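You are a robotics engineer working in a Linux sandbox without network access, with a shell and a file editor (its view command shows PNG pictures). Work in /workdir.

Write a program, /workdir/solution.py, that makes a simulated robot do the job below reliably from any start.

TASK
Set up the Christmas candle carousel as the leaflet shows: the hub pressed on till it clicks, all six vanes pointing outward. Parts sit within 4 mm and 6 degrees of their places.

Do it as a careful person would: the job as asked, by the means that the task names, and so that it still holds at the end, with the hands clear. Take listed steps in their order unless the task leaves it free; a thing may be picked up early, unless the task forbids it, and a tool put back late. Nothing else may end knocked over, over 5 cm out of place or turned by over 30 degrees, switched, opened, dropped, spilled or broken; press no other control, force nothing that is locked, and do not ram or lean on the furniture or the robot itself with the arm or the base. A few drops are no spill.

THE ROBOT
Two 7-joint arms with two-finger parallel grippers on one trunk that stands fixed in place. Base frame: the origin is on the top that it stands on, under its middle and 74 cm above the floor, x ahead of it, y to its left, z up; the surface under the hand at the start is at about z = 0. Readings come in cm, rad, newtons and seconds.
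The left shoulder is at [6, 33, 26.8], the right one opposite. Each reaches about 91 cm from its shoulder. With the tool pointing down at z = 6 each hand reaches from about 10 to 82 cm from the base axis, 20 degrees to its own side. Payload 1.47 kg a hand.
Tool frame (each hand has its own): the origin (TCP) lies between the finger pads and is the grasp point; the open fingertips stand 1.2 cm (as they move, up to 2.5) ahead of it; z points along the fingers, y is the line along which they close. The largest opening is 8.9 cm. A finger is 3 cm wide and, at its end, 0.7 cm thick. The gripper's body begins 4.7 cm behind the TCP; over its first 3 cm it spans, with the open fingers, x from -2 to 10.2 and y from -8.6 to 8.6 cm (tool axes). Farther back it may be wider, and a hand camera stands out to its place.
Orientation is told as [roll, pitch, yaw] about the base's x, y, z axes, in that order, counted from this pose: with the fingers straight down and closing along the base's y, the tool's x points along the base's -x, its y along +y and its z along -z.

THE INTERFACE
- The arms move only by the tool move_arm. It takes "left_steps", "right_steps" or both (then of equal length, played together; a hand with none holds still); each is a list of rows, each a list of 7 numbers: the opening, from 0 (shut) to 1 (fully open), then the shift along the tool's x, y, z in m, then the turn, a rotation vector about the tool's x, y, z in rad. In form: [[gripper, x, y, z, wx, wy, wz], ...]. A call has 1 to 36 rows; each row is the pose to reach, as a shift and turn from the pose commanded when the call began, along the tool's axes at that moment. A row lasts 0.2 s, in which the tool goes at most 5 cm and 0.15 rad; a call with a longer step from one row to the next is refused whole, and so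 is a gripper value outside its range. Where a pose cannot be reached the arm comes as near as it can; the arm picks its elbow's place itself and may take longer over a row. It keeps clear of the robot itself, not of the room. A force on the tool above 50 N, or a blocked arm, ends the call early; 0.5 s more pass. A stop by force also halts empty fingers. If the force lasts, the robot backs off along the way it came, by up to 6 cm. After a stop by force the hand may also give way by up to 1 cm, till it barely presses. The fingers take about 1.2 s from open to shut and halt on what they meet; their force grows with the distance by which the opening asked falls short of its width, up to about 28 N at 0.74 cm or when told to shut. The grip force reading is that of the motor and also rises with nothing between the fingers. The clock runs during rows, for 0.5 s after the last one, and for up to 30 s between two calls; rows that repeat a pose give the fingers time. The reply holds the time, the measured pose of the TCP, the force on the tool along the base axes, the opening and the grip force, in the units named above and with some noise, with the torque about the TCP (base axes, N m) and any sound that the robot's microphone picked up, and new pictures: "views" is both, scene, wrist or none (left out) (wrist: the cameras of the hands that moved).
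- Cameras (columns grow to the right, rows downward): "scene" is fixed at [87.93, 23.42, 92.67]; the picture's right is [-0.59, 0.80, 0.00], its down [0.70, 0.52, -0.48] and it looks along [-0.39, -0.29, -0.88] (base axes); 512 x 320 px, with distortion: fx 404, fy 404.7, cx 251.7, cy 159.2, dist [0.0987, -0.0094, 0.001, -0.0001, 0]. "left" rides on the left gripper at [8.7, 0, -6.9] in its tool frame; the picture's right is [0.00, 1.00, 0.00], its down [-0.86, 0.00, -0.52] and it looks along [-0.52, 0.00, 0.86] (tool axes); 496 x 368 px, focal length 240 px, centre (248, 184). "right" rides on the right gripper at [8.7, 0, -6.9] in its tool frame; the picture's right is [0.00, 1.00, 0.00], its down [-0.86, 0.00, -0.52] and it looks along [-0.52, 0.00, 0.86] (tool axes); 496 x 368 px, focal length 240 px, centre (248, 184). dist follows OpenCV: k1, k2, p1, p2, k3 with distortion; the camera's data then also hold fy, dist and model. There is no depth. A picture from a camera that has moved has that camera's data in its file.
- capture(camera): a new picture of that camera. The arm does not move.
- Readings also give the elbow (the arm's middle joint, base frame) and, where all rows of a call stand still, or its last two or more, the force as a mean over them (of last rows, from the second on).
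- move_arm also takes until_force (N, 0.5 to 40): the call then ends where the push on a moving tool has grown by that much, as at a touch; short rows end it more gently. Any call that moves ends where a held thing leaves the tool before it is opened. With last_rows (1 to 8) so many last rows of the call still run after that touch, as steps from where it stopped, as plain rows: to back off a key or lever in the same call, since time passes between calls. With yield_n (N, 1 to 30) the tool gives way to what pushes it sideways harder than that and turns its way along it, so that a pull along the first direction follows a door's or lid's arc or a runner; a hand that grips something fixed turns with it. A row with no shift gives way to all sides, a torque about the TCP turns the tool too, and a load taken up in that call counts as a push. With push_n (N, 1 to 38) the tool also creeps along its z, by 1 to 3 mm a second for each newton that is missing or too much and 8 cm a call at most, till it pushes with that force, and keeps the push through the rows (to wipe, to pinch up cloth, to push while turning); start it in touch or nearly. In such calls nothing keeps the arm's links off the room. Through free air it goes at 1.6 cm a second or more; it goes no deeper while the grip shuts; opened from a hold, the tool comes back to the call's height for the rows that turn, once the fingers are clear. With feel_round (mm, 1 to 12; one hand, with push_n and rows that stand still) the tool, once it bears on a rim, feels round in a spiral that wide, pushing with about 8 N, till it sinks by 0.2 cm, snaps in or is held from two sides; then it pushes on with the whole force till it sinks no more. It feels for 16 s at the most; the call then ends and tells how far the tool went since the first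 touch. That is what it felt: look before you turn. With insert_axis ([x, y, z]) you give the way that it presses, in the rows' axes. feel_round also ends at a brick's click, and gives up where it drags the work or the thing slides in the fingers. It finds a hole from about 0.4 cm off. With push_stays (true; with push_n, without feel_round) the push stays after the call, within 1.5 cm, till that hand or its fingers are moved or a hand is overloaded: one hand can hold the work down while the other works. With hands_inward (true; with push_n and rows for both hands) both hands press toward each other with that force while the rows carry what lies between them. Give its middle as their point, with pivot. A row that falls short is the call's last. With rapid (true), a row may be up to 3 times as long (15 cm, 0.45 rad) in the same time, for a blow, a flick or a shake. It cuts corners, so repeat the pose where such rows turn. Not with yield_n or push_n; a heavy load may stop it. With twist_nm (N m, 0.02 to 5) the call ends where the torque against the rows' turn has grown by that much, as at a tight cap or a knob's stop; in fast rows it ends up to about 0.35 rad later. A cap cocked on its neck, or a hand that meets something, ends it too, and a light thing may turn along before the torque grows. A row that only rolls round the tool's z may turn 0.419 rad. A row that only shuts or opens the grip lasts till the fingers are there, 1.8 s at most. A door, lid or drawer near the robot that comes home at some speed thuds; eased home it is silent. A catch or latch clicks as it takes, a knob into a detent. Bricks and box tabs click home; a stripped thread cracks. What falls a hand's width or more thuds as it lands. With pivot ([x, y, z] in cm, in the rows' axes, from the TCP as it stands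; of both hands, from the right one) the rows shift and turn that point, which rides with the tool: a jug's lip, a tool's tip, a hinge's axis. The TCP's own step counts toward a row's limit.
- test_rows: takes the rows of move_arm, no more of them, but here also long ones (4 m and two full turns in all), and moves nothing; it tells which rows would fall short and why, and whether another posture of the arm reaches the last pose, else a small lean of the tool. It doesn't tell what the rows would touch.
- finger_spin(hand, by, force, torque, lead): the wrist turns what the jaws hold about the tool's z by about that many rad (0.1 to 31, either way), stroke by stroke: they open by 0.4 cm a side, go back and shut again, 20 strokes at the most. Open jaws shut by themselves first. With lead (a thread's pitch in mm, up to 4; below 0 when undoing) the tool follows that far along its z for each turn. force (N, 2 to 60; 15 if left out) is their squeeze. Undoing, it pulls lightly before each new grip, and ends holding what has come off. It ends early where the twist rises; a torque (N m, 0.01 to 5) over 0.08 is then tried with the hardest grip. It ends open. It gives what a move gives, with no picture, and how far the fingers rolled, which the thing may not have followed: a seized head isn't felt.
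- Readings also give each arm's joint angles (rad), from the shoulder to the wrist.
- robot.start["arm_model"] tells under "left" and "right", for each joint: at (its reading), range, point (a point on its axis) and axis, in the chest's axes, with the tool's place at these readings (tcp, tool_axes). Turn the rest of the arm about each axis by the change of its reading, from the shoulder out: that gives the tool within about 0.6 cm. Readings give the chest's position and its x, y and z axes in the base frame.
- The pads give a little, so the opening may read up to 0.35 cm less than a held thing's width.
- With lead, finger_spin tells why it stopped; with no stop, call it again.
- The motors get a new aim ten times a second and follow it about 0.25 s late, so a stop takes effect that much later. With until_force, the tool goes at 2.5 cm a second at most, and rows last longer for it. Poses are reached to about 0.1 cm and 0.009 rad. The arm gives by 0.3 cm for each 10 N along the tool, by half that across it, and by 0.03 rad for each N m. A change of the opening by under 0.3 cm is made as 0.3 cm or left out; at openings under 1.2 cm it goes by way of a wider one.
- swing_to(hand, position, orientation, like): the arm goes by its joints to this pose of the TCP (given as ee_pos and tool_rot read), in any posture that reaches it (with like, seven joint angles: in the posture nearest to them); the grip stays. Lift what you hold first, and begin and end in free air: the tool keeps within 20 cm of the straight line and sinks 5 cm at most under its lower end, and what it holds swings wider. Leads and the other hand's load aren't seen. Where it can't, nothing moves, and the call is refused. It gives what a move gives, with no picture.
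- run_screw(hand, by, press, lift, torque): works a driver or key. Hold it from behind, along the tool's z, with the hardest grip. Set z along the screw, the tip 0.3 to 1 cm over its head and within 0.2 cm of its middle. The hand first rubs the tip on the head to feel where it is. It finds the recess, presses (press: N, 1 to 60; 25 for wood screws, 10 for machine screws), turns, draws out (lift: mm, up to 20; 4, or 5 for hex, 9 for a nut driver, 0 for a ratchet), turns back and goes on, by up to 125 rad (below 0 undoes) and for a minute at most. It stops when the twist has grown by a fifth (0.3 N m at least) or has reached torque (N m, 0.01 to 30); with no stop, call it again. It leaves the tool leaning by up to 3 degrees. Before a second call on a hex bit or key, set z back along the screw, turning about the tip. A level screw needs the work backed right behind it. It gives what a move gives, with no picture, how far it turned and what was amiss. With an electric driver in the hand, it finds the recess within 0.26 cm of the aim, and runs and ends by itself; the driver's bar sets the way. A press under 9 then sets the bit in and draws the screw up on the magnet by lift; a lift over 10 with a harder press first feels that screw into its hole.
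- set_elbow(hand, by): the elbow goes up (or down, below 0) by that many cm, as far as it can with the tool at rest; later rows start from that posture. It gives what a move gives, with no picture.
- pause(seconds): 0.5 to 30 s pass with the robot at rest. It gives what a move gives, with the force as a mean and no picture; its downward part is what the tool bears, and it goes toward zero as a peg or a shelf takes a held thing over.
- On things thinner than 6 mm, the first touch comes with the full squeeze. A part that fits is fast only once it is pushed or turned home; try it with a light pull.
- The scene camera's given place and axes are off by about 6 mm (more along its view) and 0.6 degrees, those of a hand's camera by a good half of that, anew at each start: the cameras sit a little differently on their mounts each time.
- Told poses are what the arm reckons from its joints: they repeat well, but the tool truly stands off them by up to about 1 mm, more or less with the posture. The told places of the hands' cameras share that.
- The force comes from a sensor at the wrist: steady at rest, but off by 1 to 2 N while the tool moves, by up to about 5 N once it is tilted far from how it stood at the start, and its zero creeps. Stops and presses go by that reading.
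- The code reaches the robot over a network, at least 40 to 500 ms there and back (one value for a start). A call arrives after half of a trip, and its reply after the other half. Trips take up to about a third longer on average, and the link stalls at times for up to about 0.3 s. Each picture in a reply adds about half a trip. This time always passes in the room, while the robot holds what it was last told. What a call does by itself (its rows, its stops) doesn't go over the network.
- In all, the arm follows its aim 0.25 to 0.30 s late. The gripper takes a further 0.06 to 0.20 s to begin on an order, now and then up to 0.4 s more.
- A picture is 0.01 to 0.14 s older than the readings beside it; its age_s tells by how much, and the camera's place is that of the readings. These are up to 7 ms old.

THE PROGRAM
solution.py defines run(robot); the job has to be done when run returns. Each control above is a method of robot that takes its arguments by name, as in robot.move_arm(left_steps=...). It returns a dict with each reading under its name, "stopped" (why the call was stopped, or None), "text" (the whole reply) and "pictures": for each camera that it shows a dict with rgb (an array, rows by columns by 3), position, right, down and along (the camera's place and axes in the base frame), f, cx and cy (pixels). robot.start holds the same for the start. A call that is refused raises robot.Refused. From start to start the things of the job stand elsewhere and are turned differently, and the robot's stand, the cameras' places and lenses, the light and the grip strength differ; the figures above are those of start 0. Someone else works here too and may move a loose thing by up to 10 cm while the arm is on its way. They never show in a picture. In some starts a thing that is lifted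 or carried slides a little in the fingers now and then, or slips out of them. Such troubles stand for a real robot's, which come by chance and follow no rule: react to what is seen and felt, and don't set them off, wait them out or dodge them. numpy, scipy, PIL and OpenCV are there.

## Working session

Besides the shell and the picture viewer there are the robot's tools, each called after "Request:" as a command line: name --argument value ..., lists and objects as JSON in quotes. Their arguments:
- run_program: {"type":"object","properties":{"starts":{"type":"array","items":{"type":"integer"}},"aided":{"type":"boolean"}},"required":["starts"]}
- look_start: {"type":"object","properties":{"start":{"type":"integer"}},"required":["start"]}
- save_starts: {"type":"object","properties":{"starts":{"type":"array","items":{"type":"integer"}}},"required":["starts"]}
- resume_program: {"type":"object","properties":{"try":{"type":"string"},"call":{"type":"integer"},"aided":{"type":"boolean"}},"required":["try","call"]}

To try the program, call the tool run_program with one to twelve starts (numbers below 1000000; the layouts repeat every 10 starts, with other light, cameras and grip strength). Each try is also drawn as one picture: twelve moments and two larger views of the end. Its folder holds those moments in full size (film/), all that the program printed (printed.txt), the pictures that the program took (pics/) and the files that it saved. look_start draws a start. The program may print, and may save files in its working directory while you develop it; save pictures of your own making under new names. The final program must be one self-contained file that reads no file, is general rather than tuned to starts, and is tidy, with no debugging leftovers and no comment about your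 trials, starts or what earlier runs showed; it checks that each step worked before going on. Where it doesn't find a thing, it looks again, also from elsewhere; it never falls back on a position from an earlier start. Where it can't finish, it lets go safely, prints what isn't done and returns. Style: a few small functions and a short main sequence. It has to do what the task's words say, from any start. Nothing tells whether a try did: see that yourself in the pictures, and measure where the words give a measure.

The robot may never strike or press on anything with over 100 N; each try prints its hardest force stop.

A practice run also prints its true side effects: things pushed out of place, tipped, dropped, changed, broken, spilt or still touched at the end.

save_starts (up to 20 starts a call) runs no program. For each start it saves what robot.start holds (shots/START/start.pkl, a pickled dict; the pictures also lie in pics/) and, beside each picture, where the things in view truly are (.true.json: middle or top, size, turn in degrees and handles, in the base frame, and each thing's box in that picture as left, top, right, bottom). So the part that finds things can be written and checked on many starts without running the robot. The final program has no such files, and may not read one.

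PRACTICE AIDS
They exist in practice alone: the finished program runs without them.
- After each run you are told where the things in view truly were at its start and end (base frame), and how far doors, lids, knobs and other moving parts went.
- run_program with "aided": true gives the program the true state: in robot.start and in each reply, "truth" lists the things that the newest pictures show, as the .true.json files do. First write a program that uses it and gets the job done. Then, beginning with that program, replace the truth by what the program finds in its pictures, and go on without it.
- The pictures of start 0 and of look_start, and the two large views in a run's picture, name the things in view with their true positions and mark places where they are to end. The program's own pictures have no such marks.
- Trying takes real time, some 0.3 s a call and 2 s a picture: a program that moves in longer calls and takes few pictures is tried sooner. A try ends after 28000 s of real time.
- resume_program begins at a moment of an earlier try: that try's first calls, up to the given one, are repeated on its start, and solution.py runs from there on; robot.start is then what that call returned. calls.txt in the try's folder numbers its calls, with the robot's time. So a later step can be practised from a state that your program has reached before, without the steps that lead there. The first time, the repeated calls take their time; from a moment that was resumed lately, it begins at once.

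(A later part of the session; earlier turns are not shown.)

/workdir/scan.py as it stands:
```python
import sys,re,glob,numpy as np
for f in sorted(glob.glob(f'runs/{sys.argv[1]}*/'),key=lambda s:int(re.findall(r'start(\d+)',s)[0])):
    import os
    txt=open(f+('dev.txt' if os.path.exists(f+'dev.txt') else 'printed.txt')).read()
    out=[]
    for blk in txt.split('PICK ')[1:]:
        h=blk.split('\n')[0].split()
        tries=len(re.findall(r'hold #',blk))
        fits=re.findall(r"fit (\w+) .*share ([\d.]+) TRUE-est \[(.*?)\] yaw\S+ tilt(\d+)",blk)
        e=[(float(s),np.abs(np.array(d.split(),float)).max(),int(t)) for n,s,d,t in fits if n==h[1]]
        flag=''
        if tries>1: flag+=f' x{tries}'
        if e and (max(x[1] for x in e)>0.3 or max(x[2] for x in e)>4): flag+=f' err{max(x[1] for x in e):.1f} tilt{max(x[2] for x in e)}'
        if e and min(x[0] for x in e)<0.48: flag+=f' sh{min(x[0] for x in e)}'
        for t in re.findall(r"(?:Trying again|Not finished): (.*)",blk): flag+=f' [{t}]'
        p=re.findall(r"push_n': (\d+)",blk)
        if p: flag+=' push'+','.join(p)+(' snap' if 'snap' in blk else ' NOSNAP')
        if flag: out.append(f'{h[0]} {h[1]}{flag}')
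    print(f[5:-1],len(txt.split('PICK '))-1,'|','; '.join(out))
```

Request:
run_program --starts '[1,2,3,9,5,6,27,28,20,35,36,37]' --aided true

```text
start 1: the program ran to its end; ended at 796 s after 334 calls; force stops 0; side effects: none; picture: runs/016_start1/film.png
truly, at the start (base frame, cm): white turntable middle [44.3, 21.7, 10.0], turned 90.0 degrees; wooden fir tree middle [58.8, 4.5, 4.3], turned 90.0 degrees; wooden fir tree middle [58.8, 11.5, 4.3], turned 90.0 degrees; turned pillar middle [41.8, 4.5, 8.7], turned 90.0 degrees; turned pillar middle [41.8, 11.0, 8.7], turned 90.0 degrees; red cross beam middle [65.8, 15.5, 1.7], turned 90.0 degrees; short ivory candle middle [50.3, 3.0, 4.6], turned 90.0 degrees; short ivory candle middle [51.5, 7.5, 4.6], turned 90.0 degrees; short ivory candle middle [50.3, 12.0, 4.6], turned 90.0 degrees; short ivory candle middle [51.5, 16.5, 4.6], turned 90.0 degrees; wooden vane middle [63.3, -35.1, 4.0], turned -90.0 degrees; wooden vane middle [53.3, -35.1, 4.0], turned -90.0 degrees; wooden vane middle [43.3, -35.1, 4.0], turned -90.0 degrees; wooden vane middle [63.3, -48.1, 4.0], turned -90.0 degrees; wooden vane middle [53.3, -48.1, 4.0], turned -90.0 degrees; wooden vane middle [43.3, -48.1, 4.0], turned -90.0 degrees
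truly, at the end (base frame, cm): white turntable middle [51.9, -13.5, 11.9], turned 90.0 degrees; wooden fir tree middle [55.4, -13.6, 8.4], turned 179.0 degrees; wooden fir tree middle [48.3, -13.5, 8.4], turned -179.0 degrees; turned pillar middle [51.8, -21.0, 10.4], turned 30.0 degrees; turned pillar middle [51.9, -6.0, 10.4], turned 122.0 degrees; red cross beam middle [51.9, -13.5, 16.9], turned 90.0 degrees; short ivory candle middle [58.4, -20.1, 6.6], turned 0.0 degrees; short ivory candle middle [58.4, -7.1, 6.6], turned 120.0 degrees; short ivory candle middle [45.4, -20.0, 6.6], turned 57.0 degrees; wooden vane middle [58.5, -9.5, 21.1], turned 31.0 degrees; wooden vane middle [51.8, -5.8, 21.1], turned 91.0 degrees; wooden vane middle [45.1, -9.8, 21.1], turned 151.0 degrees; wooden vane middle [58.6, -17.3, 21.1], turned -29.0 degrees; wooden vane middle [45.3, -17.6, 21.1], turned -149.0 degrees; wooden vane middle [52.1, -21.3, 21.1], turned -89.0 degrees; green vane hub middle [51.9, -13.5, 20.9], turned 31.0 degrees
#134 Trying again: the beam is not held as it should be
#243 The hub has clicked.
#333 The carousel is set up.
#334 cpu 65.801359403

start 2: the program ran to its end; ended at 832 s after 330 calls; force stops 0; side effects: none; picture: runs/016_start2/film.png
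truly, at the start (base frame, cm): white turntable middle [39.3, 21.7, 10.0], turned 90.0 degrees; wooden fir tree middle [53.8, 4.5, 4.3], turned 90.0 degrees; wooden fir tree middle [53.8, 11.5, 4.3], turned 90.0 degrees; turned pillar middle [36.8, 4.5, 8.7], turned 90.0 degrees; turned pillar middle [36.8, 11.0, 8.7], turned 90.0 degrees; red cross beam middle [60.8, 15.5, 1.7], turned 90.0 degrees; short ivory candle middle [45.3, 3.0, 4.6], turned 90.0 degrees; short ivory candle middle [46.5, 7.5, 4.6], turned 90.0 degrees; short ivory candle middle [45.3, 12.0, 4.6], turned 90.0 degrees; short ivory candle middle [46.5, 16.5, 4.6], turned 90.0 degrees; wooden vane middle [58.3, -35.1, 4.0], turned -90.0 degrees; wooden vane middle [48.3, -35.1, 4.0], turned -90.0 degrees; wooden vane middle [38.3, -35.1, 4.0], turned -90.0 degrees; wooden vane middle [58.3, -48.1, 4.0], turned -90.0 degrees; wooden vane middle [48.3, -48.1, 4.0], turned -90.0 degrees; wooden vane middle [38.3, -48.1, 4.0], turned -90.0 degrees
truly, at the end (base frame, cm): white turntable middle [46.8, -13.5, 11.9], turned 90.0 degrees; wooden fir tree middle [50.4, -13.6, 8.4], turned 179.0 degrees; wooden fir tree middle [43.3, -13.6, 8.4], turned 168.0 degrees; turned pillar middle [46.8, -21.0, 10.4], turned 57.0 degrees; turned pillar middle [46.8, -6.0, 10.4], turned 120.0 degrees; red cross beam middle [46.8, -13.5, 16.9], turned 90.0 degrees; short ivory candle middle [53.4, -20.0, 6.6], turned 0.0 degrees; short ivory candle middle [53.3, -7.0, 6.6], turned 150.0 degrees; short ivory candle middle [40.3, -7.1, 6.6], turned 60.0 degrees; short ivory candle middle [40.3, -20.0, 6.6], turned 60.0 degrees; wooden vane middle [53.4, -9.5, 21.1], turned 31.0 degrees; wooden vane middle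 [46.7, -5.8, 21.1], turned 91.0 degrees; wooden vane middle [40.1, -9.8, 21.1], turned 151.0 degrees; wooden vane middle [53.6, -17.3, 21.1], turned -29.0 degrees; wooden vane middle [40.2, -17.6, 21.1], turned -149.0 degrees; wooden vane middle [47.1, -21.3, 21.1], turned -89.0 degrees
#115 Trying again: the beam is not held by its middle
#224 The hub has clicked.
#329 The carousel is set up.
#330 cpu 60.004065331

start 3: the program ran to its end; ended at 595 s after 226 calls; force stops 0; side effects: none; picture: runs/016_start3/film.png
truly, at the start (base frame, cm): white turntable middle [39.3, 21.7, 10.0], turned 90.0 degrees; wooden fir tree middle [53.8, 4.5, 4.3], turned 90.0 degrees; wooden fir tree middle [53.8, 11.5, 4.3], turned 90.0 degrees; turned pillar middle [36.8, 4.5, 8.7], turned 90.0 degrees; turned pillar middle [36.8, 11.0, 8.7], turned 90.0 degrees; red cross beam middle [60.8, 15.5, 1.7], turned 90.0 degrees; short ivory candle middle [45.3, 3.0, 4.6], turned 90.0 degrees; short ivory candle middle [46.5, 7.5, 4.6], turned 90.0 degrees; short ivory candle middle [45.3, 12.0, 4.6], turned 90.0 degrees; short ivory candle middle [46.5, 16.5, 4.6], turned 90.0 degrees; wooden vane middle [58.3, -35.1, 4.0], turned -90.0 degrees; wooden vane middle [48.3, -35.1, 4.0], turned -90.0 degrees; wooden vane middle [38.3, -35.1, 4.0], turned -90.0 degrees; wooden vane middle [58.3, -48.1, 4.0], turned -90.0 degrees; wooden vane middle [48.3, -48.1, 4.0], turned -90.0 degrees; wooden vane middle [38.3, -48.1, 4.0], turned -90.0 degrees
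truly, at the end (base frame, cm): white turntable middle [46.8, -13.5, 11.9], turned 91.0 degrees; wooden fir tree middle [50.4, -13.4, 8.4], turned -180.0 degrees; wooden fir tree middle [43.3, -13.5, 8.4], turned -180.0 degrees; turned pillar middle [46.8, -21.0, 10.4], turned 60.0 degrees; turned pillar middle [46.8, -6.0, 10.4], turned 120.0 degrees; red cross beam middle [60.7, 15.4, 1.7], turned 90.0 degrees; short ivory candle middle [45.3, 3.0, 4.6], turned 90.0 degrees; short ivory candle middle [46.5, 7.5, 4.6], turned 90.0 degrees; short ivory candle middle [45.3, 12.0, 4.6], turned 90.0 degrees; short ivory candle middle [46.5, 16.5, 4.6], turned 90.0 degrees; wooden vane middle [58.3, -35.1, 4.0], turned -90.0 degrees; wooden vane middle [48.3, -35.1, 4.0], turned -90.0 degrees; wooden vane middle [38.3, -35.1, 4.0], turned -90.0 degrees; wooden vane middle [58.3, -48.1, 4.0], turned -90.0 degrees; wooden vane middle [48.3, -48.1, 4.0], turned -90.0 degrees; wooden vane middle [38.3, -48.1, 4.0], turned -90.0 degrees
#225 Not finished: a beam could not be fitted. Still to be fitted: 1 x beam, 4 x candle, 1 x hub, 6 x vane.
#226 cpu 47.342310085

start 9: the program ran to its end; ended at 580 s after 219 calls; force stops 0; side effects: none; picture: runs/016_start9/film.png
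truly, at the start (base frame, cm): white turntable middle [44.3, 21.7, 10.0], turned 90.0 degrees; wooden fir tree middle [58.8, 4.5, 4.3], turned 90.0 degrees; wooden fir tree middle [58.8, 11.5, 4.3], turned 90.0 degrees; turned pillar middle [41.8, 4.5, 8.7], turned 90.0 degrees; turned pillar middle [41.8, 11.0, 8.7], turned 90.0 degrees; red cross beam middle [65.8, 15.5, 1.7], turned 90.0 degrees; short ivory candle middle [50.3, 3.0, 4.6], turned 90.0 degrees; short ivory candle middle [51.5, 7.5, 4.6], turned 90.0 degrees; short ivory candle middle [50.3, 12.0, 4.6], turned 90.0 degrees; short ivory candle middle [51.5, 16.5, 4.6], turned 90.0 degrees; wooden vane middle [63.3, -35.1, 4.0], turned -90.0 degrees; wooden vane middle [53.3, -35.1, 4.0], turned -90.0 degrees; wooden vane middle [43.3, -35.1, 4.0], turned -90.0 degrees; wooden vane middle [63.3, -48.1, 4.0], turned -90.0 degrees; wooden vane middle [53.3, -48.1, 4.0], turned -90.0 degrees; wooden vane middle [43.3, -48.1, 4.0], turned -90.0 degrees
truly, at the end (base frame, cm): white turntable middle [51.8, -13.5, 11.9], turned 91.0 degrees; wooden fir tree middle [55.4, -13.5, 8.4], turned -179.0 degrees; wooden fir tree middle [48.2, -13.6, 8.4], turned -180.0 degrees; turned pillar middle [51.8, -21.0, 10.4], turned 60.0 degrees; turned pillar middle [51.8, -6.0, 10.4], turned 120.0 degrees; red cross beam middle [65.9, 15.5, 1.7], turned 90.0 degrees; short ivory candle middle [50.3, 3.0, 4.6], turned 90.0 degrees; short ivory candle middle [51.5, 7.5, 4.6], turned 90.0 degrees; short ivory candle middle [50.3, 12.0, 4.6], turned 90.0 degrees; short ivory candle middle [51.5, 16.5, 4.6], turned 90.0 degrees; wooden vane middle [63.3, -35.1, 4.0], turned -90.0 degrees; wooden vane middle [53.3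, -35.1, 4.0], turned -90.0 degrees; wooden vane middle [43.3, -35.1, 4.0], turned -90.0 degrees; wooden vane middle [63.3, -48.1, 4.0], turned -90.0 degrees; wooden vane middle [53.3, -48.1, 4.0], turned -90.0 degrees; wooden vane middle [43.3, -48.1, 4.0], turned -90.0 degrees
#218 Not finished: a beam could not be fitted. Still to be fitted: 1 x beam, 4 x candle, 1 x hub, 6 x vane.
#219 cpu 46.835372553

start 5: the program ran to its end; ended at 880 s after 335 calls; force stops 0; side effects: none; picture: runs/016_start5/film.png
truly, at the start (base frame, cm): white turntable middle [39.3, 21.7, 10.0], turned 90.0 degrees; wooden fir tree middle [53.8, 4.5, 4.3], turned 90.0 degrees; wooden fir tree middle [53.8, 11.5, 4.3], turned 90.0 degrees; turned pillar middle [36.8, 4.5, 8.7], turned 90.0 degrees; turned pillar middle [36.8, 11.0, 8.7], turned 90.0 degrees; red cross beam middle [60.8, 15.5, 1.7], turned 90.0 degrees; short ivory candle middle [45.3, 3.0, 4.6], turned 90.0 degrees; short ivory candle middle [46.5, 7.5, 4.6], turned 90.0 degrees; short ivory candle middle [45.3, 12.0, 4.6], turned 90.0 degrees; short ivory candle middle [46.5, 16.5, 4.6], turned 90.0 degrees; wooden vane middle [58.3, -35.1, 4.0], turned -90.0 degrees; wooden vane middle [48.3, -35.1, 4.0], turned -90.0 degrees; wooden vane middle [38.3, -35.1, 4.0], turned -90.0 degrees; wooden vane middle [58.3, -48.1, 4.0], turned -90.0 degrees; wooden vane middle [48.3, -48.1, 4.0], turned -90.0 degrees; wooden vane middle [38.3, -48.1, 4.0], turned -90.0 degrees
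truly, at the end (base frame, cm): white turntable middle [46.9, -13.5, 11.9], turned 89.0 degrees; wooden fir tree middle [50.4, -13.6, 8.4], turned -178.0 degrees; wooden fir tree middle [43.3, -13.5, 8.4], turned 179.0 degrees; turned pillar middle [46.8, -21.0, 10.4], turned 59.0 degrees; turned pillar middle [46.9, -6.0, 10.4], turned 120.0 degrees; red cross beam middle [46.9, -13.5, 16.9], turned 90.0 degrees; short ivory candle middle [53.4, -20.0, 6.6], turned -1.0 degrees; short ivory candle middle [53.4, -7.1, 6.6], turned 150.0 degrees; short ivory candle middle [40.4, -7.0, 6.6], turned 60.0 degrees; short ivory candle middle [40.3, -20.0, 6.6], turned 60.0 degrees; wooden vane middle [53.6, -9.7, 21.1], turned 30.0 degrees; wooden vane middle [46.9, -5.8, 21.1], turned 90.0 degrees; wooden vane middle [40.2, -9.6, 21.1], turned 150.0 degrees; wooden vane middle [53.6, -17.4, 21.1], turned -30.0 degrees; wooden vane middle [40.2, -17.4, 21.1], turned -150.0 degrees; wooden vane middle [46.9, -21.3, 21.1], turned -90.0 degrees
#115 Trying again: the beam is not held by its middle
#229 The hub has clicked.
#334 The carousel is set up.
#335 cpu 57.859959486

start 6: the program ran to its end; ended at 603 s after 214 calls; force stops 0; side effects: none; picture: runs/016_start6/film.png
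truly, at the start (base frame, cm): white turntable middle [39.3, 21.7, 10.0], turned 90.0 degrees; wooden fir tree middle [53.8, 4.5, 4.3], turned 90.0 degrees; wooden fir tree middle [53.8, 11.5, 4.3], turned 90.0 degrees; turned pillar middle [36.8, 4.5, 8.7], turned 90.0 degrees; turned pillar middle [36.8, 11.0, 8.7], turned 90.0 degrees; red cross beam middle [60.8, 15.5, 1.7], turned 90.0 degrees; short ivory candle middle [45.3, 3.0, 4.6], turned 90.0 degrees; short ivory candle middle [46.5, 7.5, 4.6], turned 90.0 degrees; short ivory candle middle [45.3, 12.0, 4.6], turned 90.0 degrees; short ivory candle middle [46.5, 16.5, 4.6], turned 90.0 degrees; wooden vane middle [58.3, -35.1, 4.0], turned -90.0 degrees; wooden vane middle [48.3, -35.1, 4.0], turned -90.0 degrees; wooden vane middle [38.3, -35.1, 4.0], turned -90.0 degrees; wooden vane middle [58.3, -48.1, 4.0], turned -90.0 degrees; wooden vane middle [48.3, -48.1, 4.0], turned -90.0 degrees; wooden vane middle [38.3, -48.1, 4.0], turned -90.0 degrees
truly, at the end (base frame, cm): white turntable middle [46.8, -13.5, 11.9], turned 91.0 degrees; wooden fir tree middle [50.4, -13.5, 8.4], turned 180.0 degrees; wooden fir tree middle [43.3, -13.5, 8.4], turned 180.0 degrees; turned pillar middle [46.8, -21.0, 10.3], turned 60.0 degrees; turned pillar middle [46.8, -6.0, 10.3], turned 120.0 degrees; red cross beam middle [46.8, -13.6, 16.9], turned 90.0 degrees; short ivory candle middle [53.4, -20.0, 6.6], turned 0.0 degrees; short ivory candle middle [53.3, -7.0, 6.6], turned 149.0 degrees; short ivory candle middle [40.3, -7.0, 6.6], turned 60.0 degrees; short ivory candle middle [40.3, -20.0, 6.6], turned 60.0 degrees; wooden vane middle [58.3, -35.1, 4.0], turned -90.0 degrees; wooden vane middle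 [48.3, -35.1, 4.0], turned -90.0 degrees; wooden vane middle [38.3, -35.1, 4.0], turned -90.0 degrees; wooden vane middle [58.3, -48.1, 4.0], turned -90.0 degrees; wooden vane middle [48.3, -48.1, 4.0], turned -90.0 degrees; wooden vane middle [38.3, -48.1, 4.0], turned -90.0 degrees
#199 Trying again: the left arm does not reach
#213 Not finished: the hub is not to be found standing. Still to be fitted: 1 x hub, 6 x vane.
#214 cpu 47.984986076

start 27: the program ran to its end; ended at 1132 s after 421 calls; force stops 0; side effects: none; picture: runs/016_start27/film.png
truly, at the start (base frame, cm): white turntable middle [39.3, 21.7, 10.0], turned 90.0 degrees; wooden fir tree middle [53.8, 4.5, 4.3], turned 90.0 degrees; wooden fir tree middle [53.8, 11.5, 4.3], turned 90.0 degrees; turned pillar middle [36.8, 4.5, 8.7], turned 90.0 degrees; turned pillar middle [36.8, 11.0, 8.7], turned 90.0 degrees; red cross beam middle [60.8, 15.5, 1.7], turned 90.0 degrees; short ivory candle middle [45.3, 3.0, 4.6], turned 90.0 degrees; short ivory candle middle [46.5, 7.5, 4.6], turned 90.0 degrees; short ivory candle middle [45.3, 12.0, 4.6], turned 90.0 degrees; short ivory candle middle [46.5, 16.5, 4.6], turned 90.0 degrees; wooden vane middle [58.3, -35.1, 4.0], turned -90.0 degrees; wooden vane middle [48.3, -35.1, 4.0], turned -90.0 degrees; wooden vane middle [38.3, -35.1, 4.0], turned -90.0 degrees; wooden vane middle [58.3, -48.1, 4.0], turned -90.0 degrees; wooden vane middle [48.3, -48.1, 4.0], turned -90.0 degrees; wooden vane middle [38.3, -48.1, 4.0], turned -90.0 degrees
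truly, at the end (base frame, cm): white turntable middle [46.9, -13.5, 11.9], turned 91.0 degrees; wooden fir tree middle [50.5, -13.4, 8.4], turned -179.0 degrees; wooden fir tree middle [43.3, -13.6, 8.4], turned -179.0 degrees; turned pillar middle [46.9, -21.0, 10.4], turned -30.0 degrees; turned pillar middle [46.9, -6.0, 10.4], turned 120.0 degrees; red cross beam middle [46.8, -13.5, 16.9], turned 90.0 degrees; short ivory candle middle [53.4, -20.0, 6.6], turned 0.0 degrees; short ivory candle middle [53.4, -7.0, 6.6], turned 150.0 degrees; short ivory candle middle [40.4, -20.0, 6.6], turned 60.0 degrees; wooden vane middle [58.3, -35.1, 4.0], turned -90.0 degrees; wooden vane middle [48.3, -35.1, 4.0], turned -90.0 degrees; wooden vane middle [38.3, -35.1, 4.0], turned -90.0 degrees; wooden vane middle [58.3, -48.1, 4.0], turned -90.0 degrees; wooden vane middle [48.3, -48.1, 4.0], turned -90.0 degrees; wooden vane middle [38.3, -48.1, 4.0], turned -90.0 degrees; green vane hub middle [59.1, 19.5, 2.9], turned 91.0 degrees
#30 Trying again: the turntable has moved
#55 Trying again: the tree has moved
#100 Trying again: the pillar has moved
#141 Trying again: the beam has moved
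#167 Trying again: the candle has moved
#238 Trying again: the hub has moved
#257 Trying again: the left arm does not reach
#282 Trying again: the left arm does not reach
#307 Trying again: the left arm does not reach
#332 Trying again: the left arm does not reach
#357 Trying again: the left arm does not reach
#382 Trying again: the left arm does not reach
#407 Trying again: the left arm does not reach
#420 Not finished: a hub could not be fitted. Still to be fitted: 1 x hub, 6 x vane.
#421 cpu 61.34744569

start 28: the program ran to its end; ended at 1328 s after 479 calls; force stops 0; side effects: none; picture: runs/016_start28/film.png
truly, at the start (base frame, cm): white turntable middle [39.3, 21.7, 10.0], turned 90.0 degrees; wooden fir tree middle [53.8, 4.5, 4.3], turned 90.0 degrees; wooden fir tree middle [53.8, 11.5, 4.3], turned 90.0 degrees; turned pillar middle [36.8, 4.5, 8.7], turned 90.0 degrees; turned pillar middle [36.8, 11.0, 8.7], turned 90.0 degrees; red cross beam middle [60.8, 15.5, 1.7], turned 90.0 degrees; short ivory candle middle [45.3, 3.0, 4.6], turned 90.0 degrees; short ivory candle middle [46.5, 7.5, 4.6], turned 90.0 degrees; short ivory candle middle [45.3, 12.0, 4.6], turned 90.0 degrees; short ivory candle middle [46.5, 16.5, 4.6], turned 90.0 degrees; wooden vane middle [58.3, -35.1, 4.0], turned -90.0 degrees; wooden vane middle [48.3, -35.1, 4.0], turned -90.0 degrees; wooden vane middle [38.3, -35.1, 4.0], turned -90.0 degrees; wooden vane middle [58.3, -48.1, 4.0], turned -90.0 degrees; wooden vane middle [48.3, -48.1, 4.0], turned -90.0 degrees; wooden vane middle [38.3, -48.1, 4.0], turned -90.0 degrees
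truly, at the end (base frame, cm): white turntable middle [46.9, -13.5, 11.9], turned 90.0 degrees; wooden fir tree middle [50.4, -13.5, 8.4], turned 180.0 degrees; wooden fir tree middle [43.3, -13.5, 8.4], turned -180.0 degrees; turned pillar middle [46.8, -21.0, 10.4], turned -30.0 degrees; turned pillar middle [46.8, -6.0, 10.4], turned 90.0 degrees; red cross beam middle [46.8, -13.5, 16.9], turned 90.0 degrees; short ivory candle middle [53.4, -20.0, 6.6], turned 0.0 degrees; short ivory candle middle [53.4, -7.0, 6.6], turned 150.0 degrees; short ivory candle middle [40.3, -7.0, 6.6], turned 60.0 degrees; short ivory candle middle [40.3, -20.0, 6.6], turned 59.0 degrees; wooden vane middle [53.5, -9.6, 21.1], turned 30.0 degrees; wooden vane middle [46.9, -5.8, 21.1], turned 90.0 degrees; wooden vane middle [40.1, -9.6, 21.1], turned 150.0 degrees; wooden vane middle [53.6, -17.3, 21.1], turned -30.0 degrees; wooden vane middle [40.2, -17.4, 21.1], turned -150.0 degrees; wooden vane middle [46.9, -21.3, 21.1], turned -90.0 degrees
#37 Trying again: INJECT stuck
#75 Trying again: INJECT stuck
#139 Trying again: INJECT stuck
#193 Trying again: INJECT stuck
#233 Trying again: INJECT stuck
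#316 Trying again: INJECT stuck
#349 The hub has clicked.
#360 Trying again: INJECT stuck
#478 The carousel is set up.
#479 cpu 74.935584278

start 20: the program ran to its end; ended at 721 s after 297 calls; force stops 0; side effects: none; picture: runs/016_start20/film.png
truly, at the start (base frame, cm): white turntable middle [39.3, 21.7, 10.0], turned 90.0 degrees; wooden fir tree middle [53.8, 4.5, 4.3], turned 90.0 degrees; wooden fir tree middle [53.8, 11.5, 4.3], turned 90.0 degrees; turned pillar middle [36.8, 4.5, 8.7], turned 90.0 degrees; turned pillar middle [36.8, 11.0, 8.7], turned 90.0 degrees; red cross beam middle [60.8, 15.5, 1.7], turned 90.0 degrees; short ivory candle middle [45.3, 3.0, 4.6], turned 90.0 degrees; short ivory candle middle [46.5, 7.5, 4.6], turned 90.0 degrees; short ivory candle middle [45.3, 12.0, 4.6], turned 90.0 degrees; short ivory candle middle [46.5, 16.5, 4.6], turned 90.0 degrees; wooden vane middle [58.3, -35.1, 4.0], turned -90.0 degrees; wooden vane middle [48.3, -35.1, 4.0], turned -90.0 degrees; wooden vane middle [38.3, -35.1, 4.0], turned -90.0 degrees; wooden vane middle [58.3, -48.1, 4.0], turned -90.0 degrees; wooden vane middle [48.3, -48.1, 4.0], turned -90.0 degrees; wooden vane middle [38.3, -48.1, 4.0], turned -90.0 degrees
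truly, at the end (base frame, cm): white turntable middle [46.8, -13.5, 11.9], turned 91.0 degrees; wooden fir tree middle [50.3, -13.5, 8.4], turned -179.0 degrees; wooden fir tree middle [43.2, -13.6, 8.4], turned 31.0 degrees; turned pillar middle [46.7, -21.0, 10.4], turned -30.0 degrees; turned pillar middle [46.7, -6.0, 10.4], turned 120.0 degrees; red cross beam middle [46.7, -13.6, 16.9], turned 90.0 degrees; short ivory candle middle [53.2, -20.0, 6.6], turned 13.0 degrees; short ivory candle middle [53.3, -7.0, 6.6], turned 149.0 degrees; short ivory candle middle [40.3, -7.0, 6.6], turned 60.0 degrees; short ivory candle middle [40.3, -20.0, 6.6], turned 60.0 degrees; wooden vane middle [53.4, -9.6, 21.1], turned 31.0 degrees; wooden vane middle [46.7, -5.8, 21.1], turned 91.0 degrees; wooden vane middle [40.0, -9.7, 21.1], turned 151.0 degrees; wooden vane middle [53.5, -17.3, 21.1], turned -29.0 degrees; wooden vane middle [40.1, -17.5, 21.1], turned -149.0 degrees; wooden vane middle [46.9, -21.3, 21.1], turned -89.0 degrees
#206 The hub has clicked.
#296 The carousel is set up.
#297 cpu 54.452754442

start 35: the program ran to its end; ended at 695 s after 292 calls; force stops 0; side effects: none; picture: runs/016_start35/film.png
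truly, at the start (base frame, cm): white turntable middle [39.3, 21.7, 10.0], turned 90.0 degrees; wooden fir tree middle [53.8, 4.5, 4.3], turned 90.0 degrees; wooden fir tree middle [53.8, 11.5, 4.3], turned 90.0 degrees; turned pillar middle [36.8, 4.5, 8.7], turned 90.0 degrees; turned pillar middle [36.8, 11.0, 8.7], turned 90.0 degrees; red cross beam middle [60.8, 15.5, 1.7], turned 90.0 degrees; short ivory candle middle [45.3, 3.0, 4.6], turned 90.0 degrees; short ivory candle middle [46.5, 7.5, 4.6], turned 90.0 degrees; short ivory candle middle [45.3, 12.0, 4.6], turned 90.0 degrees; short ivory candle middle [46.5, 16.5, 4.6], turned 90.0 degrees; wooden vane middle [58.3, -35.1, 4.0], turned -90.0 degrees; wooden vane middle [48.3, -35.1, 4.0], turned -90.0 degrees; wooden vane middle [38.3, -35.1, 4.0], turned -90.0 degrees; wooden vane middle [58.3, -48.1, 4.0], turned -90.0 degrees; wooden vane middle [48.3, -48.1, 4.0], turned -90.0 degrees; wooden vane middle [38.3, -48.1, 4.0], turned -90.0 degrees
truly, at the end (base frame, cm): white turntable middle [46.8, -13.5, 11.9], turned 90.0 degrees; wooden fir tree middle [50.4, -13.5, 8.4], turned 178.0 degrees; wooden fir tree middle [43.2, -13.5, 8.4], turned 179.0 degrees; turned pillar middle [46.8, -21.0, 10.4], turned 60.0 degrees; turned pillar middle [46.8, -6.0, 10.4], turned 119.0 degrees; red cross beam middle [46.8, -13.5, 16.9], turned 90.0 degrees; short ivory candle middle [53.3, -20.0, 6.6], turned 0.0 degrees; short ivory candle middle [53.3, -7.1, 6.6], turned 150.0 degrees; short ivory candle middle [40.3, -20.0, 6.6], turned 60.0 degrees; wooden vane middle [53.5, -9.7, 21.1], turned 30.0 degrees; wooden vane middle [46.8, -5.8, 21.1], turned 90.0 degrees; wooden vane middle [40.1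, -9.6, 21.1], turned 150.0 degrees; wooden vane middle [53.5, -17.4, 21.1], turned -30.0 degrees; wooden vane middle [40.1, -17.4, 21.1], turned -150.0 degrees; wooden vane middle [46.8, -21.3, 21.1], turned -90.0 degrees; green vane hub middle [46.8, -13.5, 20.9], turned 30.0 degrees
#201 The hub has clicked.
#291 The carousel is set up.
#292 cpu 60.177691251

start 36: the program ran to its end; ended at 836 s after 330 calls; force stops 0; side effects: none; picture: runs/016_start36/film.png
truly, at the start (base frame, cm): white turntable middle [39.3, 21.7, 10.0], turned 90.0 degrees; wooden fir tree middle [53.8, 4.5, 4.3], turned 90.0 degrees; wooden fir tree middle [53.8, 11.5, 4.3], turned 90.0 degrees; turned pillar middle [36.8, 4.5, 8.7], turned 90.0 degrees; turned pillar middle [36.8, 11.0, 8.7], turned 90.0 degrees; red cross beam middle [60.8, 15.5, 1.7], turned 90.0 degrees; short ivory candle middle [45.3, 3.0, 4.6], turned 90.0 degrees; short ivory candle middle [46.5, 7.5, 4.6], turned 90.0 degrees; short ivory candle middle [45.3, 12.0, 4.6], turned 90.0 degrees; short ivory candle middle [46.5, 16.5, 4.6], turned 90.0 degrees; wooden vane middle [58.3, -35.1, 4.0], turned -90.0 degrees; wooden vane middle [48.3, -35.1, 4.0], turned -90.0 degrees; wooden vane middle [38.3, -35.1, 4.0], turned -90.0 degrees; wooden vane middle [58.3, -48.1, 4.0], turned -90.0 degrees; wooden vane middle [48.3, -48.1, 4.0], turned -90.0 degrees; wooden vane middle [38.3, -48.1, 4.0], turned -90.0 degrees
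truly, at the end (base frame, cm): white turntable middle [46.8, -13.5, 11.9], turned 89.0 degrees; wooden fir tree middle [50.4, -13.6, 8.4], turned -179.0 degrees; wooden fir tree middle [43.2, -13.5, 8.4], turned 179.0 degrees; turned pillar middle [46.8, -21.0, 10.4], turned 59.0 degrees; turned pillar middle [46.8, -6.0, 10.4], turned 120.0 degrees; red cross beam middle [46.8, -13.5, 16.9], turned 90.0 degrees; short ivory candle middle [53.3, -20.1, 6.6], turned 0.0 degrees; short ivory candle middle [53.4, -7.1, 6.6], turned 150.0 degrees; short ivory candle middle [40.3, -20.0, 6.6], turned 59.0 degrees; wooden vane middle [53.5, -9.5, 21.1], turned 31.0 degrees; wooden vane middle [46.7, -5.8, 21.1], turned 91.0 degrees; wooden vane middle [40.1, -9.7, 21.1], turned 151.0 degrees; wooden vane middle [53.6, -17.3, 21.1], turned -29.0 degrees; wooden vane middle [40.2, -17.5, 21.1], turned -149.0 degrees; wooden vane middle [47.0, -21.3, 21.1], turned -89.0 degrees; green vane hub middle [46.8, -13.5, 20.9], turned 31.0 degrees
#35 Trying again: stopped in row 6 (left hand): the held thing left the tool; the commanded pose is now the measured one
#237 The hub has clicked.
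#329 The carousel is set up.
#330 cpu 58.434874394

start 37: the program ran to its end; ended at 763 s after 303 calls; force stops 0; side effects: none; picture: runs/016_start37/film.png
truly, at the start (base frame, cm): white turntable middle [39.3, 21.7, 10.0], turned 90.0 degrees; wooden fir tree middle [53.8, 4.5, 4.3], turned 90.0 degrees; wooden fir tree middle [53.8, 11.5, 4.3], turned 90.0 degrees; turned pillar middle [36.8, 4.5, 8.7], turned 90.0 degrees; turned pillar middle [36.8, 11.0, 8.7], turned 90.0 degrees; red cross beam middle [60.8, 15.5, 1.7], turned 90.0 degrees; short ivory candle middle [45.3, 3.0, 4.6], turned 90.0 degrees; short ivory candle middle [46.5, 7.5, 4.6], turned 90.0 degrees; short ivory candle middle [45.3, 12.0, 4.6], turned 90.0 degrees; short ivory candle middle [46.5, 16.5, 4.6], turned 90.0 degrees; wooden vane middle [58.3, -35.1, 4.0], turned -90.0 degrees; wooden vane middle [48.3, -35.1, 4.0], turned -90.0 degrees; wooden vane middle [38.3, -35.1, 4.0], turned -90.0 degrees; wooden vane middle [58.3, -48.1, 4.0], turned -90.0 degrees; wooden vane middle [48.3, -48.1, 4.0], turned -90.0 degrees; wooden vane middle [38.3, -48.1, 4.0], turned -90.0 degrees
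truly, at the end (base frame, cm): white turntable middle [46.9, -13.5, 11.9], turned 90.0 degrees; wooden fir tree middle [50.5, -13.5, 8.4], turned 179.0 degrees; wooden fir tree middle [43.3, -13.5, 8.4], turned -180.0 degrees; turned pillar middle [46.8, -21.0, 10.4], turned 29.0 degrees; turned pillar middle [46.9, -6.0, 10.4], turned 120.0 degrees; red cross beam middle [46.9, -13.5, 16.9], turned 90.0 degrees; short ivory candle middle [53.4, -20.1, 6.6], turned 0.0 degrees; short ivory candle middle [53.4, -7.0, 6.6], turned 150.0 degrees; short ivory candle middle [40.4, -6.9, 6.6], turned 60.0 degrees; short ivory candle middle [40.3, -20.0, 6.6], turned 59.0 degrees; wooden vane middle [53.6, -9.6, 21.1], turned 30.0 degrees; wooden vane middle [46.9, -5.8, 21.1], turned 90.0 degrees; wooden vane middle [40.2, -9.6, 21.1], turned 150.0 degrees; wooden vane middle [53.6, -17.4, 21.1], turned -30.0 degrees; wooden vane middle [40.2, -17.4, 21.1], turned -150.0 degrees; wooden vane middle [46.9, -21.3, 21.1], turned -90.0 degrees
#200 The hub has clicked.
#302 The carousel is set up.
#303 cpu 59.928193227
```

```bash
cd /workdir && python3 scan.py 016 | cut -c1-400; echo; grep -n "" runs/016_start27/dev.txt | sed -n '/PICK #23[0-9] hub/,$p' | head -50 | cut -c1-250
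```

```text
016_start1 18 | #59 tree x4; #125 beam err6.0 tilt2 sh0.23 [the beam is not held as it should be]; #223 hub push15,25 snap; #274 vane err0.3 tilt3
016_start2 18 | #77 pillar err0.3 tilt0 sh0.46; #106 beam err7.0 tilt0 sh0.4 [the beam is not held by its middle]; #145 candle sh0.46; #204 hub push15,25 snap; #241 vane x2; #307 vane x2 err0.4 tilt4 sh0.41
016_start3 13 | #59 tree x2; #211 beam [a beam could not be fitted. Still to be fitted: 1 x beam, 4 x candle, 1 x hub, 6 x vane.]
016_start5 18 | #106 beam err2.9 tilt0 sh0.43 [the beam is not held by its middle]; #176 candle x2; #210 hub push15 snap; #245 vane x3; #319 vane err0.4 tilt3
016_start6 11 | #182 hub [the left arm does not reach] [the hub is not to be found standing. Still to be fitted: 1 x hub, 6 x vane.]
016_start9 13 | #204 beam [a beam could not be fitted. Still to be fitted: 1 x beam, 4 x candle, 1 x hub, 6 x vane.]
016_start20 17 | #34 turntable err0.4 tilt0 sh0.43; #49 tree err0.3 tilt1; #142 candle err0.3 tilt0; #186 hub push15,25 snap; #222 vane err0.3 tilt3
016_start27 23 | #28 turntable err3.3 tilt0 sh0.08 [the turntable has moved]; #52 tree err1.3 tilt0 sh0.18 [the tree has moved]; #98 pillar err1.4 tilt0 sh0.23 [the pillar has moved]; #138 beam err5.2 tilt0 sh0.3 [the beam has moved]; #164 candle err1.4 tilt0 sh0.21 [the candle has moved]; #235 hub [the hub has moved]; #245 hub [the left arm does not reach]; #270 hub [the left arm does not reach];
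016_start28 24 | #28 turntable [INJECT stuck]; #65 tree [INJECT stuck]; #106 tree x2; #130 pillar [INJECT stuck]; #184 beam [INJECT stuck]; #223 candle [INJECT stuck]; #307 hub [INJECT stuck]; #329 hub push15,25 snap; #350 vane [INJECT stuck]; #398 vane x2
016_start35 17 | #182 hub push15 snap
016_start36 18 | #28 turntable [stopped in row 6 (left hand): the held thing left the tool; the commanded pose is now the measured one]; #78 tree x4; #218 hub push15 snap
016_start37 17 | #181 hub push15 snap; #216 vane x3

178:PICK #235 hub left [55.82 26.54  1.  ] yaw150.1 tilt[0. 0.]
179:   #237 t680 l {'until_force': 8} [55.85, 26.58, 9.57] F[0.1, 0.0, -0.2] g8.83 el[18.07, 22.38, 51.79] j7 -0.724 
180:  #238 fit hub [55.8  26.63  1.  ] yaw151.9 tilt[0. 0.] moved[ 0.06 -0.07  0.  ] [0.  0.  1.8] share 0.07
181:  #238 fit hub [55.96 26.73  1.  ] yaw150.8 tilt[0. 0.] moved[-0.02 -0.23  0.  ] [0.  0.  0.7] share 0.06
182:Trying again: the hub has moved
183:   #239 t683 l {'until_force': 8} [55.91, 26.64, 13.58] F[0.5, -0.1, 0.1] g8.83 el[16.51, 23.61, 53.0] j7 -0.672 
184:  relocated #245 hub [58.87 19.95  1.  ] yaw151.1 tilt[0. 0.]
185:PICK #245 hub left [58.87 19.95  1.  ] yaw151.1 tilt[0. 0.]
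186:   #247 t699 l {'until_force': 8} [58.88, 19.88, 9.59] F[0.1, 0.0, -0.3] g8.83 el[25.19, 41.1, 48.09] j7 0.176 
187:  #248 fit hub [58.88 19.99  1.  ] yaw151.0 tilt[0. 0.] moved[ 0.01 -0.05  0.  ] [ 0.   0.  -0.1] share 0.76
188:  #248 fit hub [58.88 19.99  1.  ] yaw151.0 tilt[0. 0.] moved[ 0.01 -0.05  0.  ] [ 0.   0.  -0.1] share 0.75
189:   #249 t702 l {'until_force': 6} [58.89, 19.96, 7.61] F[0.3, -0.2, -0.1] g8.83 el[25.89, 41.32, 47.29] j7 0.195 
190:   #250 t705 l {'until_force': 6} [58.85, 19.96, 3.57] F[0.2, -0.2, 0.0] g8.83 el[27.5, 41.5, 45.61] j7 0.239 
191:  #254 fit beam [ 46.9  -13.39  16.19] yaw89.9 tilt[0.1 0.1] moved[-0.   -0.02  0.  ] [ 0.   0.  -0.1] share 0.89 TRUE-est [-0.1  -0.11  0.01] yaw90.0 tilt0
192:  #254 fit hub [46.63 -7.43 23.42] yaw91.7 tilt[-0.1  0.4] moved[-0.02 -0.06  0.04] [-0.2  0.3  0.1] share 0.63
193:  hold #254 [ 0.02 -0.05 -0.03] [ 0.2  0.3 -0.1]
194:   #255 t717 l {} [46.73, -8.97, 25.32] F[0.4, -0.5, -0.7] g7.61 el[30.8, 29.71, 42.99] j7 -0.209 left hand out of reach, approached as far as the arm can: row 2 (row 2: joint 1 at its end (1 is at the shoulder); short by 0.9 cm and 0.0 rad)
195:   #256 t718 l {} [46.73, -8.97, 25.35] F[0.2, -0.2, -0.6] g7.61 el[30.71, 29.69, 43.01] j7 -0.211 left hand out of reach, approached as far as the arm can: row 1 (row 1: joint 1 at its end (1 is at the shoulder); short by 1.2 cm and 0.0 rad)
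196:   #257 t719 l {} [46.73, -8.97, 25.35] F[0.3, 0.0, -0.4] g7.61 el[30.71, 29.69, 43.01] j7 -0.211 left hand out of reach, approached as far as the arm can: row 1 (row 1: joint 1 at its end (1 is at the shoulder); short by 1.2 cm and 0.0 rad)
197:Trying again: the left arm does not reach
198:   #260 t728 l {'until_force': 8} [58.8, 20.0, 8.08] F[0.4, -0.5, -0.4] g7.61 el[28.01, 48.2, 39.9] j7 0.396 
199:   #261 t736 l {'until_force': 4} [58.81, 19.97, 4.63] F[0.3, 0.1, -0.5] g7.61 el[28.7, 48.41, 38.29] j7 0.421 
200:   #262 t740 l {'until_force': 4} [58.83, 19.94, 3.58] F[-0.3, -0.5, 0.7] g7.61 el[28.99, 48.4, 37.8] j7 0.426 stopped in row 15 (left hand): touch
201:  release #262 at [58.87 19.97  1.01] yaw151.0 tilt[-0.2  0.1]
202:  relocated #270 hub [58.86 19.96  1.  ] yaw150.9 tilt[0. 0.]
203:PICK #270 hub left [58.86 19.96  1.  ] yaw150.9 tilt[0. 0.]
204:   #272 t761 l {'until_force': 8} [58.85, 19.95, 9.59] F[0.3, -0.1, 0.0] g8.88 el[27.8, 48.3, 40.01] j7 0.405 
205:  #273 fit hub [58.86 19.95  1.  ] yaw150.9 tilt[0. 0.] moved[-0.01  0.01  0.  ] [0.  0.  0.1] share 0.77
206:  #273 fit hub [58.86 19.96  1.  ] yaw150.9 tilt[0. 0.] moved[-0.01  0.01  0.  ] [0.  0.  0.1] share 0.77
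207:   #274 t764 l {'until_force': 6} [58.87, 19.96, 7.63] F[0.1, -0.1, 0.2] g8.88 el[28.19, 48.4, 39.31] j7 0.415 
208:   #275 t767 l {'until_force': 6} [58.87, 19.94, 3.55] F[0.0, 0.1, -0.2] g8.88 el[29.12, 48.7, 37.28] j7 0.435 
209:  #279 fit beam [ 46.88 -13.39  16.19] yaw89.9 tilt[0.1 0.1] moved[0.   0.02 0.  ] [-0.  0.  0.] share 0.89 TRUE-est [-0.08 -0.11  0.01] yaw90.0 tilt0
210:  #279 fit hub [46.69 -7.33 23.55] yaw91.8 tilt[0.4 0.5] moved[-0.01 -0.04 -0.03] [0.1 0.3 0.1] share 0.63
211:  hold #279 [-0.01 -0.05  0.02] [-0.1  0.3 -0.1]
212:   #280 t779 l {} [46.82, -9.06, 25.48] F[0.2, -0.2, -0.3] g7.61 el[31.09, 29.81, 42.39] j7 -0.194 left hand out of reach, approached as far as the arm can: row 2 (row 2: joint 1 at its end (1 is at the shoulder); short by 0.8 cm and 0.0 rad)
213:   #281 t780 l {} [46.85, -9.05, 25.46] F[0.1, 0.0, -0.5] g7.61 el[31.09, 29.81, 42.39] j7 -0.195 left hand out of reach, approached as far as the arm can: row 1 (row 1: joint 1 at its end (1 is at the shoulder); short by 1.2 cm and 0.0 rad)
214:   #282 t781 l {} [46.85, -9.05, 25.46] F[0.0, 0.3, -0.5] g7.61 el[31.09, 29.81, 42.39] j7 -0.195 left hand out of reach, approached as far as the arm can: row 1 (row 1: joint 1 at its end (1 is at the shoulder); short by 1.2 cm and 0.0 rad)
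215:Trying again: the left arm does not reach
216:   #285 t790 l {'until_force': 8} [58.85, 19.89, 8.13] F[0.1, 0.0, -0.6] g7.61 el[28.3, 48.61, 38.88] j7 0.412 
217:   #286 t798 l {'until_force': 4} [58.81, 19.89, 4.67] F[-0.2, -0.1, -0.3] g7.61 el[28.89, 48.6, 37.59] j7 0.429 
218:   #287 t802 l {'until_force': 4} [58.86, 19.86, 3.59] F[0.6, -0.1, 0.4] g7.61 el[29.1, 48.6, 37.21] j7 0.435 stopped in row 15 (left hand): touch
219:  release #287 at [58.87 19.91  0.97] yaw151.0 tilt[0.1 0.1]
220:  relocated #295 hub [58.85 19.88  1.  ] yaw151.0 tilt[0. 0.]
221:PICK #295 hub left [58.85 19.88  1.  ] yaw151.0 tilt[0. 0.]
222:   #297 t823 l {'until_force': 8} [58.81, 19.88, 9.57] F[-0.3, -0.5, 0.2] g8.88 el[27.99, 48.91, 39.0] j7 0.415 
223:  #298 fit hub [58.87 19.89  1.  ] yaw150.9 tilt[0. 0.] moved[-0.01 -0.01  0.  ] [ 0.   0.  -0.1] share 0.77
224:  #298 fit hub [58.87 19.89  1.  ] yaw150.9 tilt[0. 0.] moved[-0.01 -0.01  0.  ] [ 0.   0.  -0.1] share 0.77
225:   #299 t826 l {'until_force': 6} [58.89, 19.83, 7.64] F[0.1, -0.2, 0.4] g8.88 el[28.4, 48.9, 38.33] j7 0.424 
226:   #300 t829 l {'until_force': 6} [58.92, 19.92, 3.61] F[0.0, 0.1, -0.2] g8.88 el[29.08, 48.91, 36.69] j7 0.44 
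227:  #304 fit beam [ 46.89 -13.39  16.19] yaw90.0 tilt[0.1 0.1] moved[ 0.   -0.01  0.  ] [ 0. -0.  0.] share 0.89 TRUE-est [-0.09 -0.11  0.01] yaw90.0 tilt0
```

```bash
cd /workdir && sed -n '/INJECT huboff/,$p' runs/016_start6/dev.txt | cut -c1-250; echo; sed -n '4,30p' runs/016_start36/dev.txt | cut -c1-330
```

```text
INJECT huboff
PICK #182 hub left [51.13 23.43  1.  ] yaw149.9 tilt[0. 0.]
   #184 t534 l {'until_force': 8} [51.25, 23.41, 9.63] F[0.4, 0.1, 0.0] g8.88 el[15.61, 29.6, 54.78] j7 -0.37 
   #186 t536 l {'until_force': 6} [51.08, 23.45, 7.58] F[0.3, -0.1, -0.1] g8.88 el[16.5, 28.71, 54.3] j7 -0.403 
   #187 t539 l {'until_force': 6} [51.15, 23.45, 3.56] F[0.4, 0.0, -0.1] g8.88 el[18.9, 27.39, 53.0] j7 -0.447 
  #191 fit beam [ 46.83 -13.63  16.17] yaw90.1 tilt[-0.  0.] moved[-0.   -0.06  0.  ] [0. 0. 0.] share 0.64 TRUE-est [-0.03  0.03  0.03] yaw90.0 tilt0
  #191 fit hub [46.95 -7.75 23.34] yaw74.0 tilt[ 0.  -0.2] moved[-0.08 -0.05 -0.03] [  0.   -0.  -15.5] share 0.19
  hold #191 [-0.27 -0.02  0.84] [ 1.3 10.3 15.2]
   #193 t558 l {'until_force': 6} [46.96, -14.12, 22.55] F[0.5, -0.2, 1.0] g7.36 el[20.71, 14.2, 44.6] j7 -0.45 stopped in row 25 (left hand): touch
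  release #193 at [ 46.88 -13.73  19.17] yaw89.2 tilt[-0.1  0.2]
  #196 fit hub [ 46.77 -13.8   19.17] yaw116.6 tilt[-0.1  0.1] moved[-0.07  0.11  0.  ] [-0.1 -0.  27.5] share 0.17
  #198 fit hub [ 46.68 -13.74  19.19] yaw82.5 tilt[-0.3  0.1] moved[-0.02  0.2   0.02] [-0.2 -0.1 -6.6] share 0.12
   #199 t567 l {} [47.36, -13.94, 28.48] F[0.6, -0.1, -0.4] g8.85 el[23.19, 12.08, 39.21] j7 -0.469 left hand out of reach, approached as far as the arm can: row 4 (row 4: the arm is stretched; short by 1.0 cm and 0.0 rad)
Trying again: the left arm does not reach
   #200 t568 l {'until_force': 8} [47.24, -13.8, 28.92] F[0.4, 0.0, -0.3] g8.85 el[23.1, 12.2, 39.5] j7 -0.469 left hand out of reach, approached as far as the arm can: row 2 (row 2: the arm is stretched; short by 0.6 cm and 0.0 rad)
Not finished: the hub is not to be found standing. Still to be fitted: 1 x hub, 6 x vane.
cpu 47.984986076

PICK #28 turntable left [39.3  21.79  1.3 ] yaw-179.9 tilt[0. 0.]
  #30 fit turntable [39.37 21.82  1.3 ] yaw176.5 tilt[0. 0.] moved[-0.07 -0.03  0.  ] [ 0.   0.  -3.6] share 0.87 TRUE-est [-0.07 -0.12  0.  ] yaw90.0 tilt0
  #30 fit turntable [39.37 21.82  1.3 ] yaw176.5 tilt[0. 0.] moved[-0.07 -0.03  0.  ] [ 0.   0.  -3.6] share 0.87 TRUE-est [-0.07 -0.12  0.  ] yaw90.0 tilt0
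   #31 t99 l {'until_force': 6} [39.4, 21.84, 20.35] F[-0.2, -0.2, -0.2] g2.21 el[1.29, 37.01, 55.91] j7 0.34 
   #32 t102 l {'until_force': 6} [39.39, 21.8, 16.32] F[-0.2, 0.1, 0.0] g2.21 el[2.91, 36.1, 56.19] j7 0.333 
   #35 t108 l {} [40.17, 17.96, 30.11] F[-0.2, 0.0, -0.3] g0.0 el[1.81, 36.7, 55.99] j7 0.412 stopped in row 6 (left hand): the held thing left the tool; the commanded pose is now the measured one
Trying again: stopped in row 6 (left hand): the held thing left the tool; the commanded pose is now the measured one
  release #36 at [40.22 17.98 15.11] yaw176.7 tilt[-0.1 -0.1]
   #40 t119 l {'until_force': 8} [43.47, 11.98, 28.0] F[-0.2, -0.2, 0.0] g2.21 el[2.18, 35.48, 56.19] j7 0.658 
   #43 t126 l {'until_force': 8} [43.48, 20.99, 28.0] F[-0.2, 0.1, -0.1] g2.21 el[-1.3, 38.1, 55.2] j7 0.48 
   #46 t130 l {'until_force': 8} [43.49, 29.98, 28.01] F[-0.3, -0.2, 0.1] g2.21 el[-4.0, 39.7, 54.01] j7 0.293 
  relocated #47 turntable [39.3  21.82  1.3 ] yaw-175.7 tilt[0. 0.] TRUE-est [-0.   -0.12  0.  ] yaw94.0 tilt0
PICK #47 turntable left [39.3  21.82  1.3 ] yaw-175.7 tilt[0. 0.]
  #49 fit turntable [39.33 21.83  1.3 ] yaw-178.0 tilt[0. 0.] moved[-0.03 -0.    0.  ] [ 0.   0.  -2.3] share 0.85 TRUE-est [-0.03 -0.13  0.  ] yaw94.0 tilt0
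  #49 fit turntable [39.33 21.83  1.3 ] yaw-178.0 tilt[0. 0.] moved[-0.03 -0.    0.  ] [ 0.   0.  -2.3] share 0.85 TRUE-est [-0.03 -0.13  0.  ] yaw94.0 tilt0
   #50 t136 l {'until_force': 6} [39.37, 21.81, 20.26] F[-0.1, -0.1, -0.1] g2.21 el[1.3, 37.1, 55.9] j7 0.436 
   #51 t138 l {'until_force': 6} [39.37, 21.84, 16.31] F[-0.1, -0.3, 0.0] g2.21 el[2.8, 36.21, 56.2] j7 0.429 
   #55 t150 l {'until_force': 8} [46.74, -13.49, 23.35] F[0.1, 0.0, -0.9] g0.6 el[18.69, 18.88, 49.71] j7 0.857 
  #56 fit base [ 46.89 -13.38   1.  ] yaw0.1 tilt[-0.1  0.1] moved[0.09 0.08 0.  ] [ 0.  -0.   0.1] share 0.83
  #56 fit turntable [ 46.79 -13.47   8.28] yaw-178.1 tilt[-0.2  0.2] moved[-0.02 -0.07 -0.07] [ 0.1 -0.   2.1] share 0.73 TRUE-est [-0.16 -0.17  0.12] yaw92.0 tilt0
  hold #56 [-0.   -0.08  0.07] [-0.1 -0.  -2.1] TRUE-est [-0.16 -0.17  0.12] yaw92.0 tilt0
   #58 t159 l {'until_force': 6} [46.88, -13.49, 18.19] F[0.2, -0.1, 0.3] g0.6 el[19.3, 18.31, 49.01] j7 0.829 stopped in row 34 (left hand): touch
  release #58 at [ 46.91 -13.36   3.12] yaw-179.8 tilt[-0.1 -0.2]
  #61 fit turntable [ 46.87 -13.38   3.11] yaw-179.8 tilt[ 0.1 -0.1] moved[ 0.03  0.02 -0.01] [ 0.1 -0.2  0. ] share 0.80 TRUE-est [-0.08 -0.1   0.09] yaw90.0 tilt0
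  inplace True turntable off[0.01 0.   0.01] [-0.1 -0.1  0.1]
PICK #62 tree right [53.84  4.63  1.4 ] yaw90.0 tilt[0. 0.]
   #64 t179 r {'until_force': 8} [53.84, 4.06, 11.2] F[0.5, 0.4, 0.1] g3.96 el[19.0, -20.51, 50.51] j7 1.655 
```

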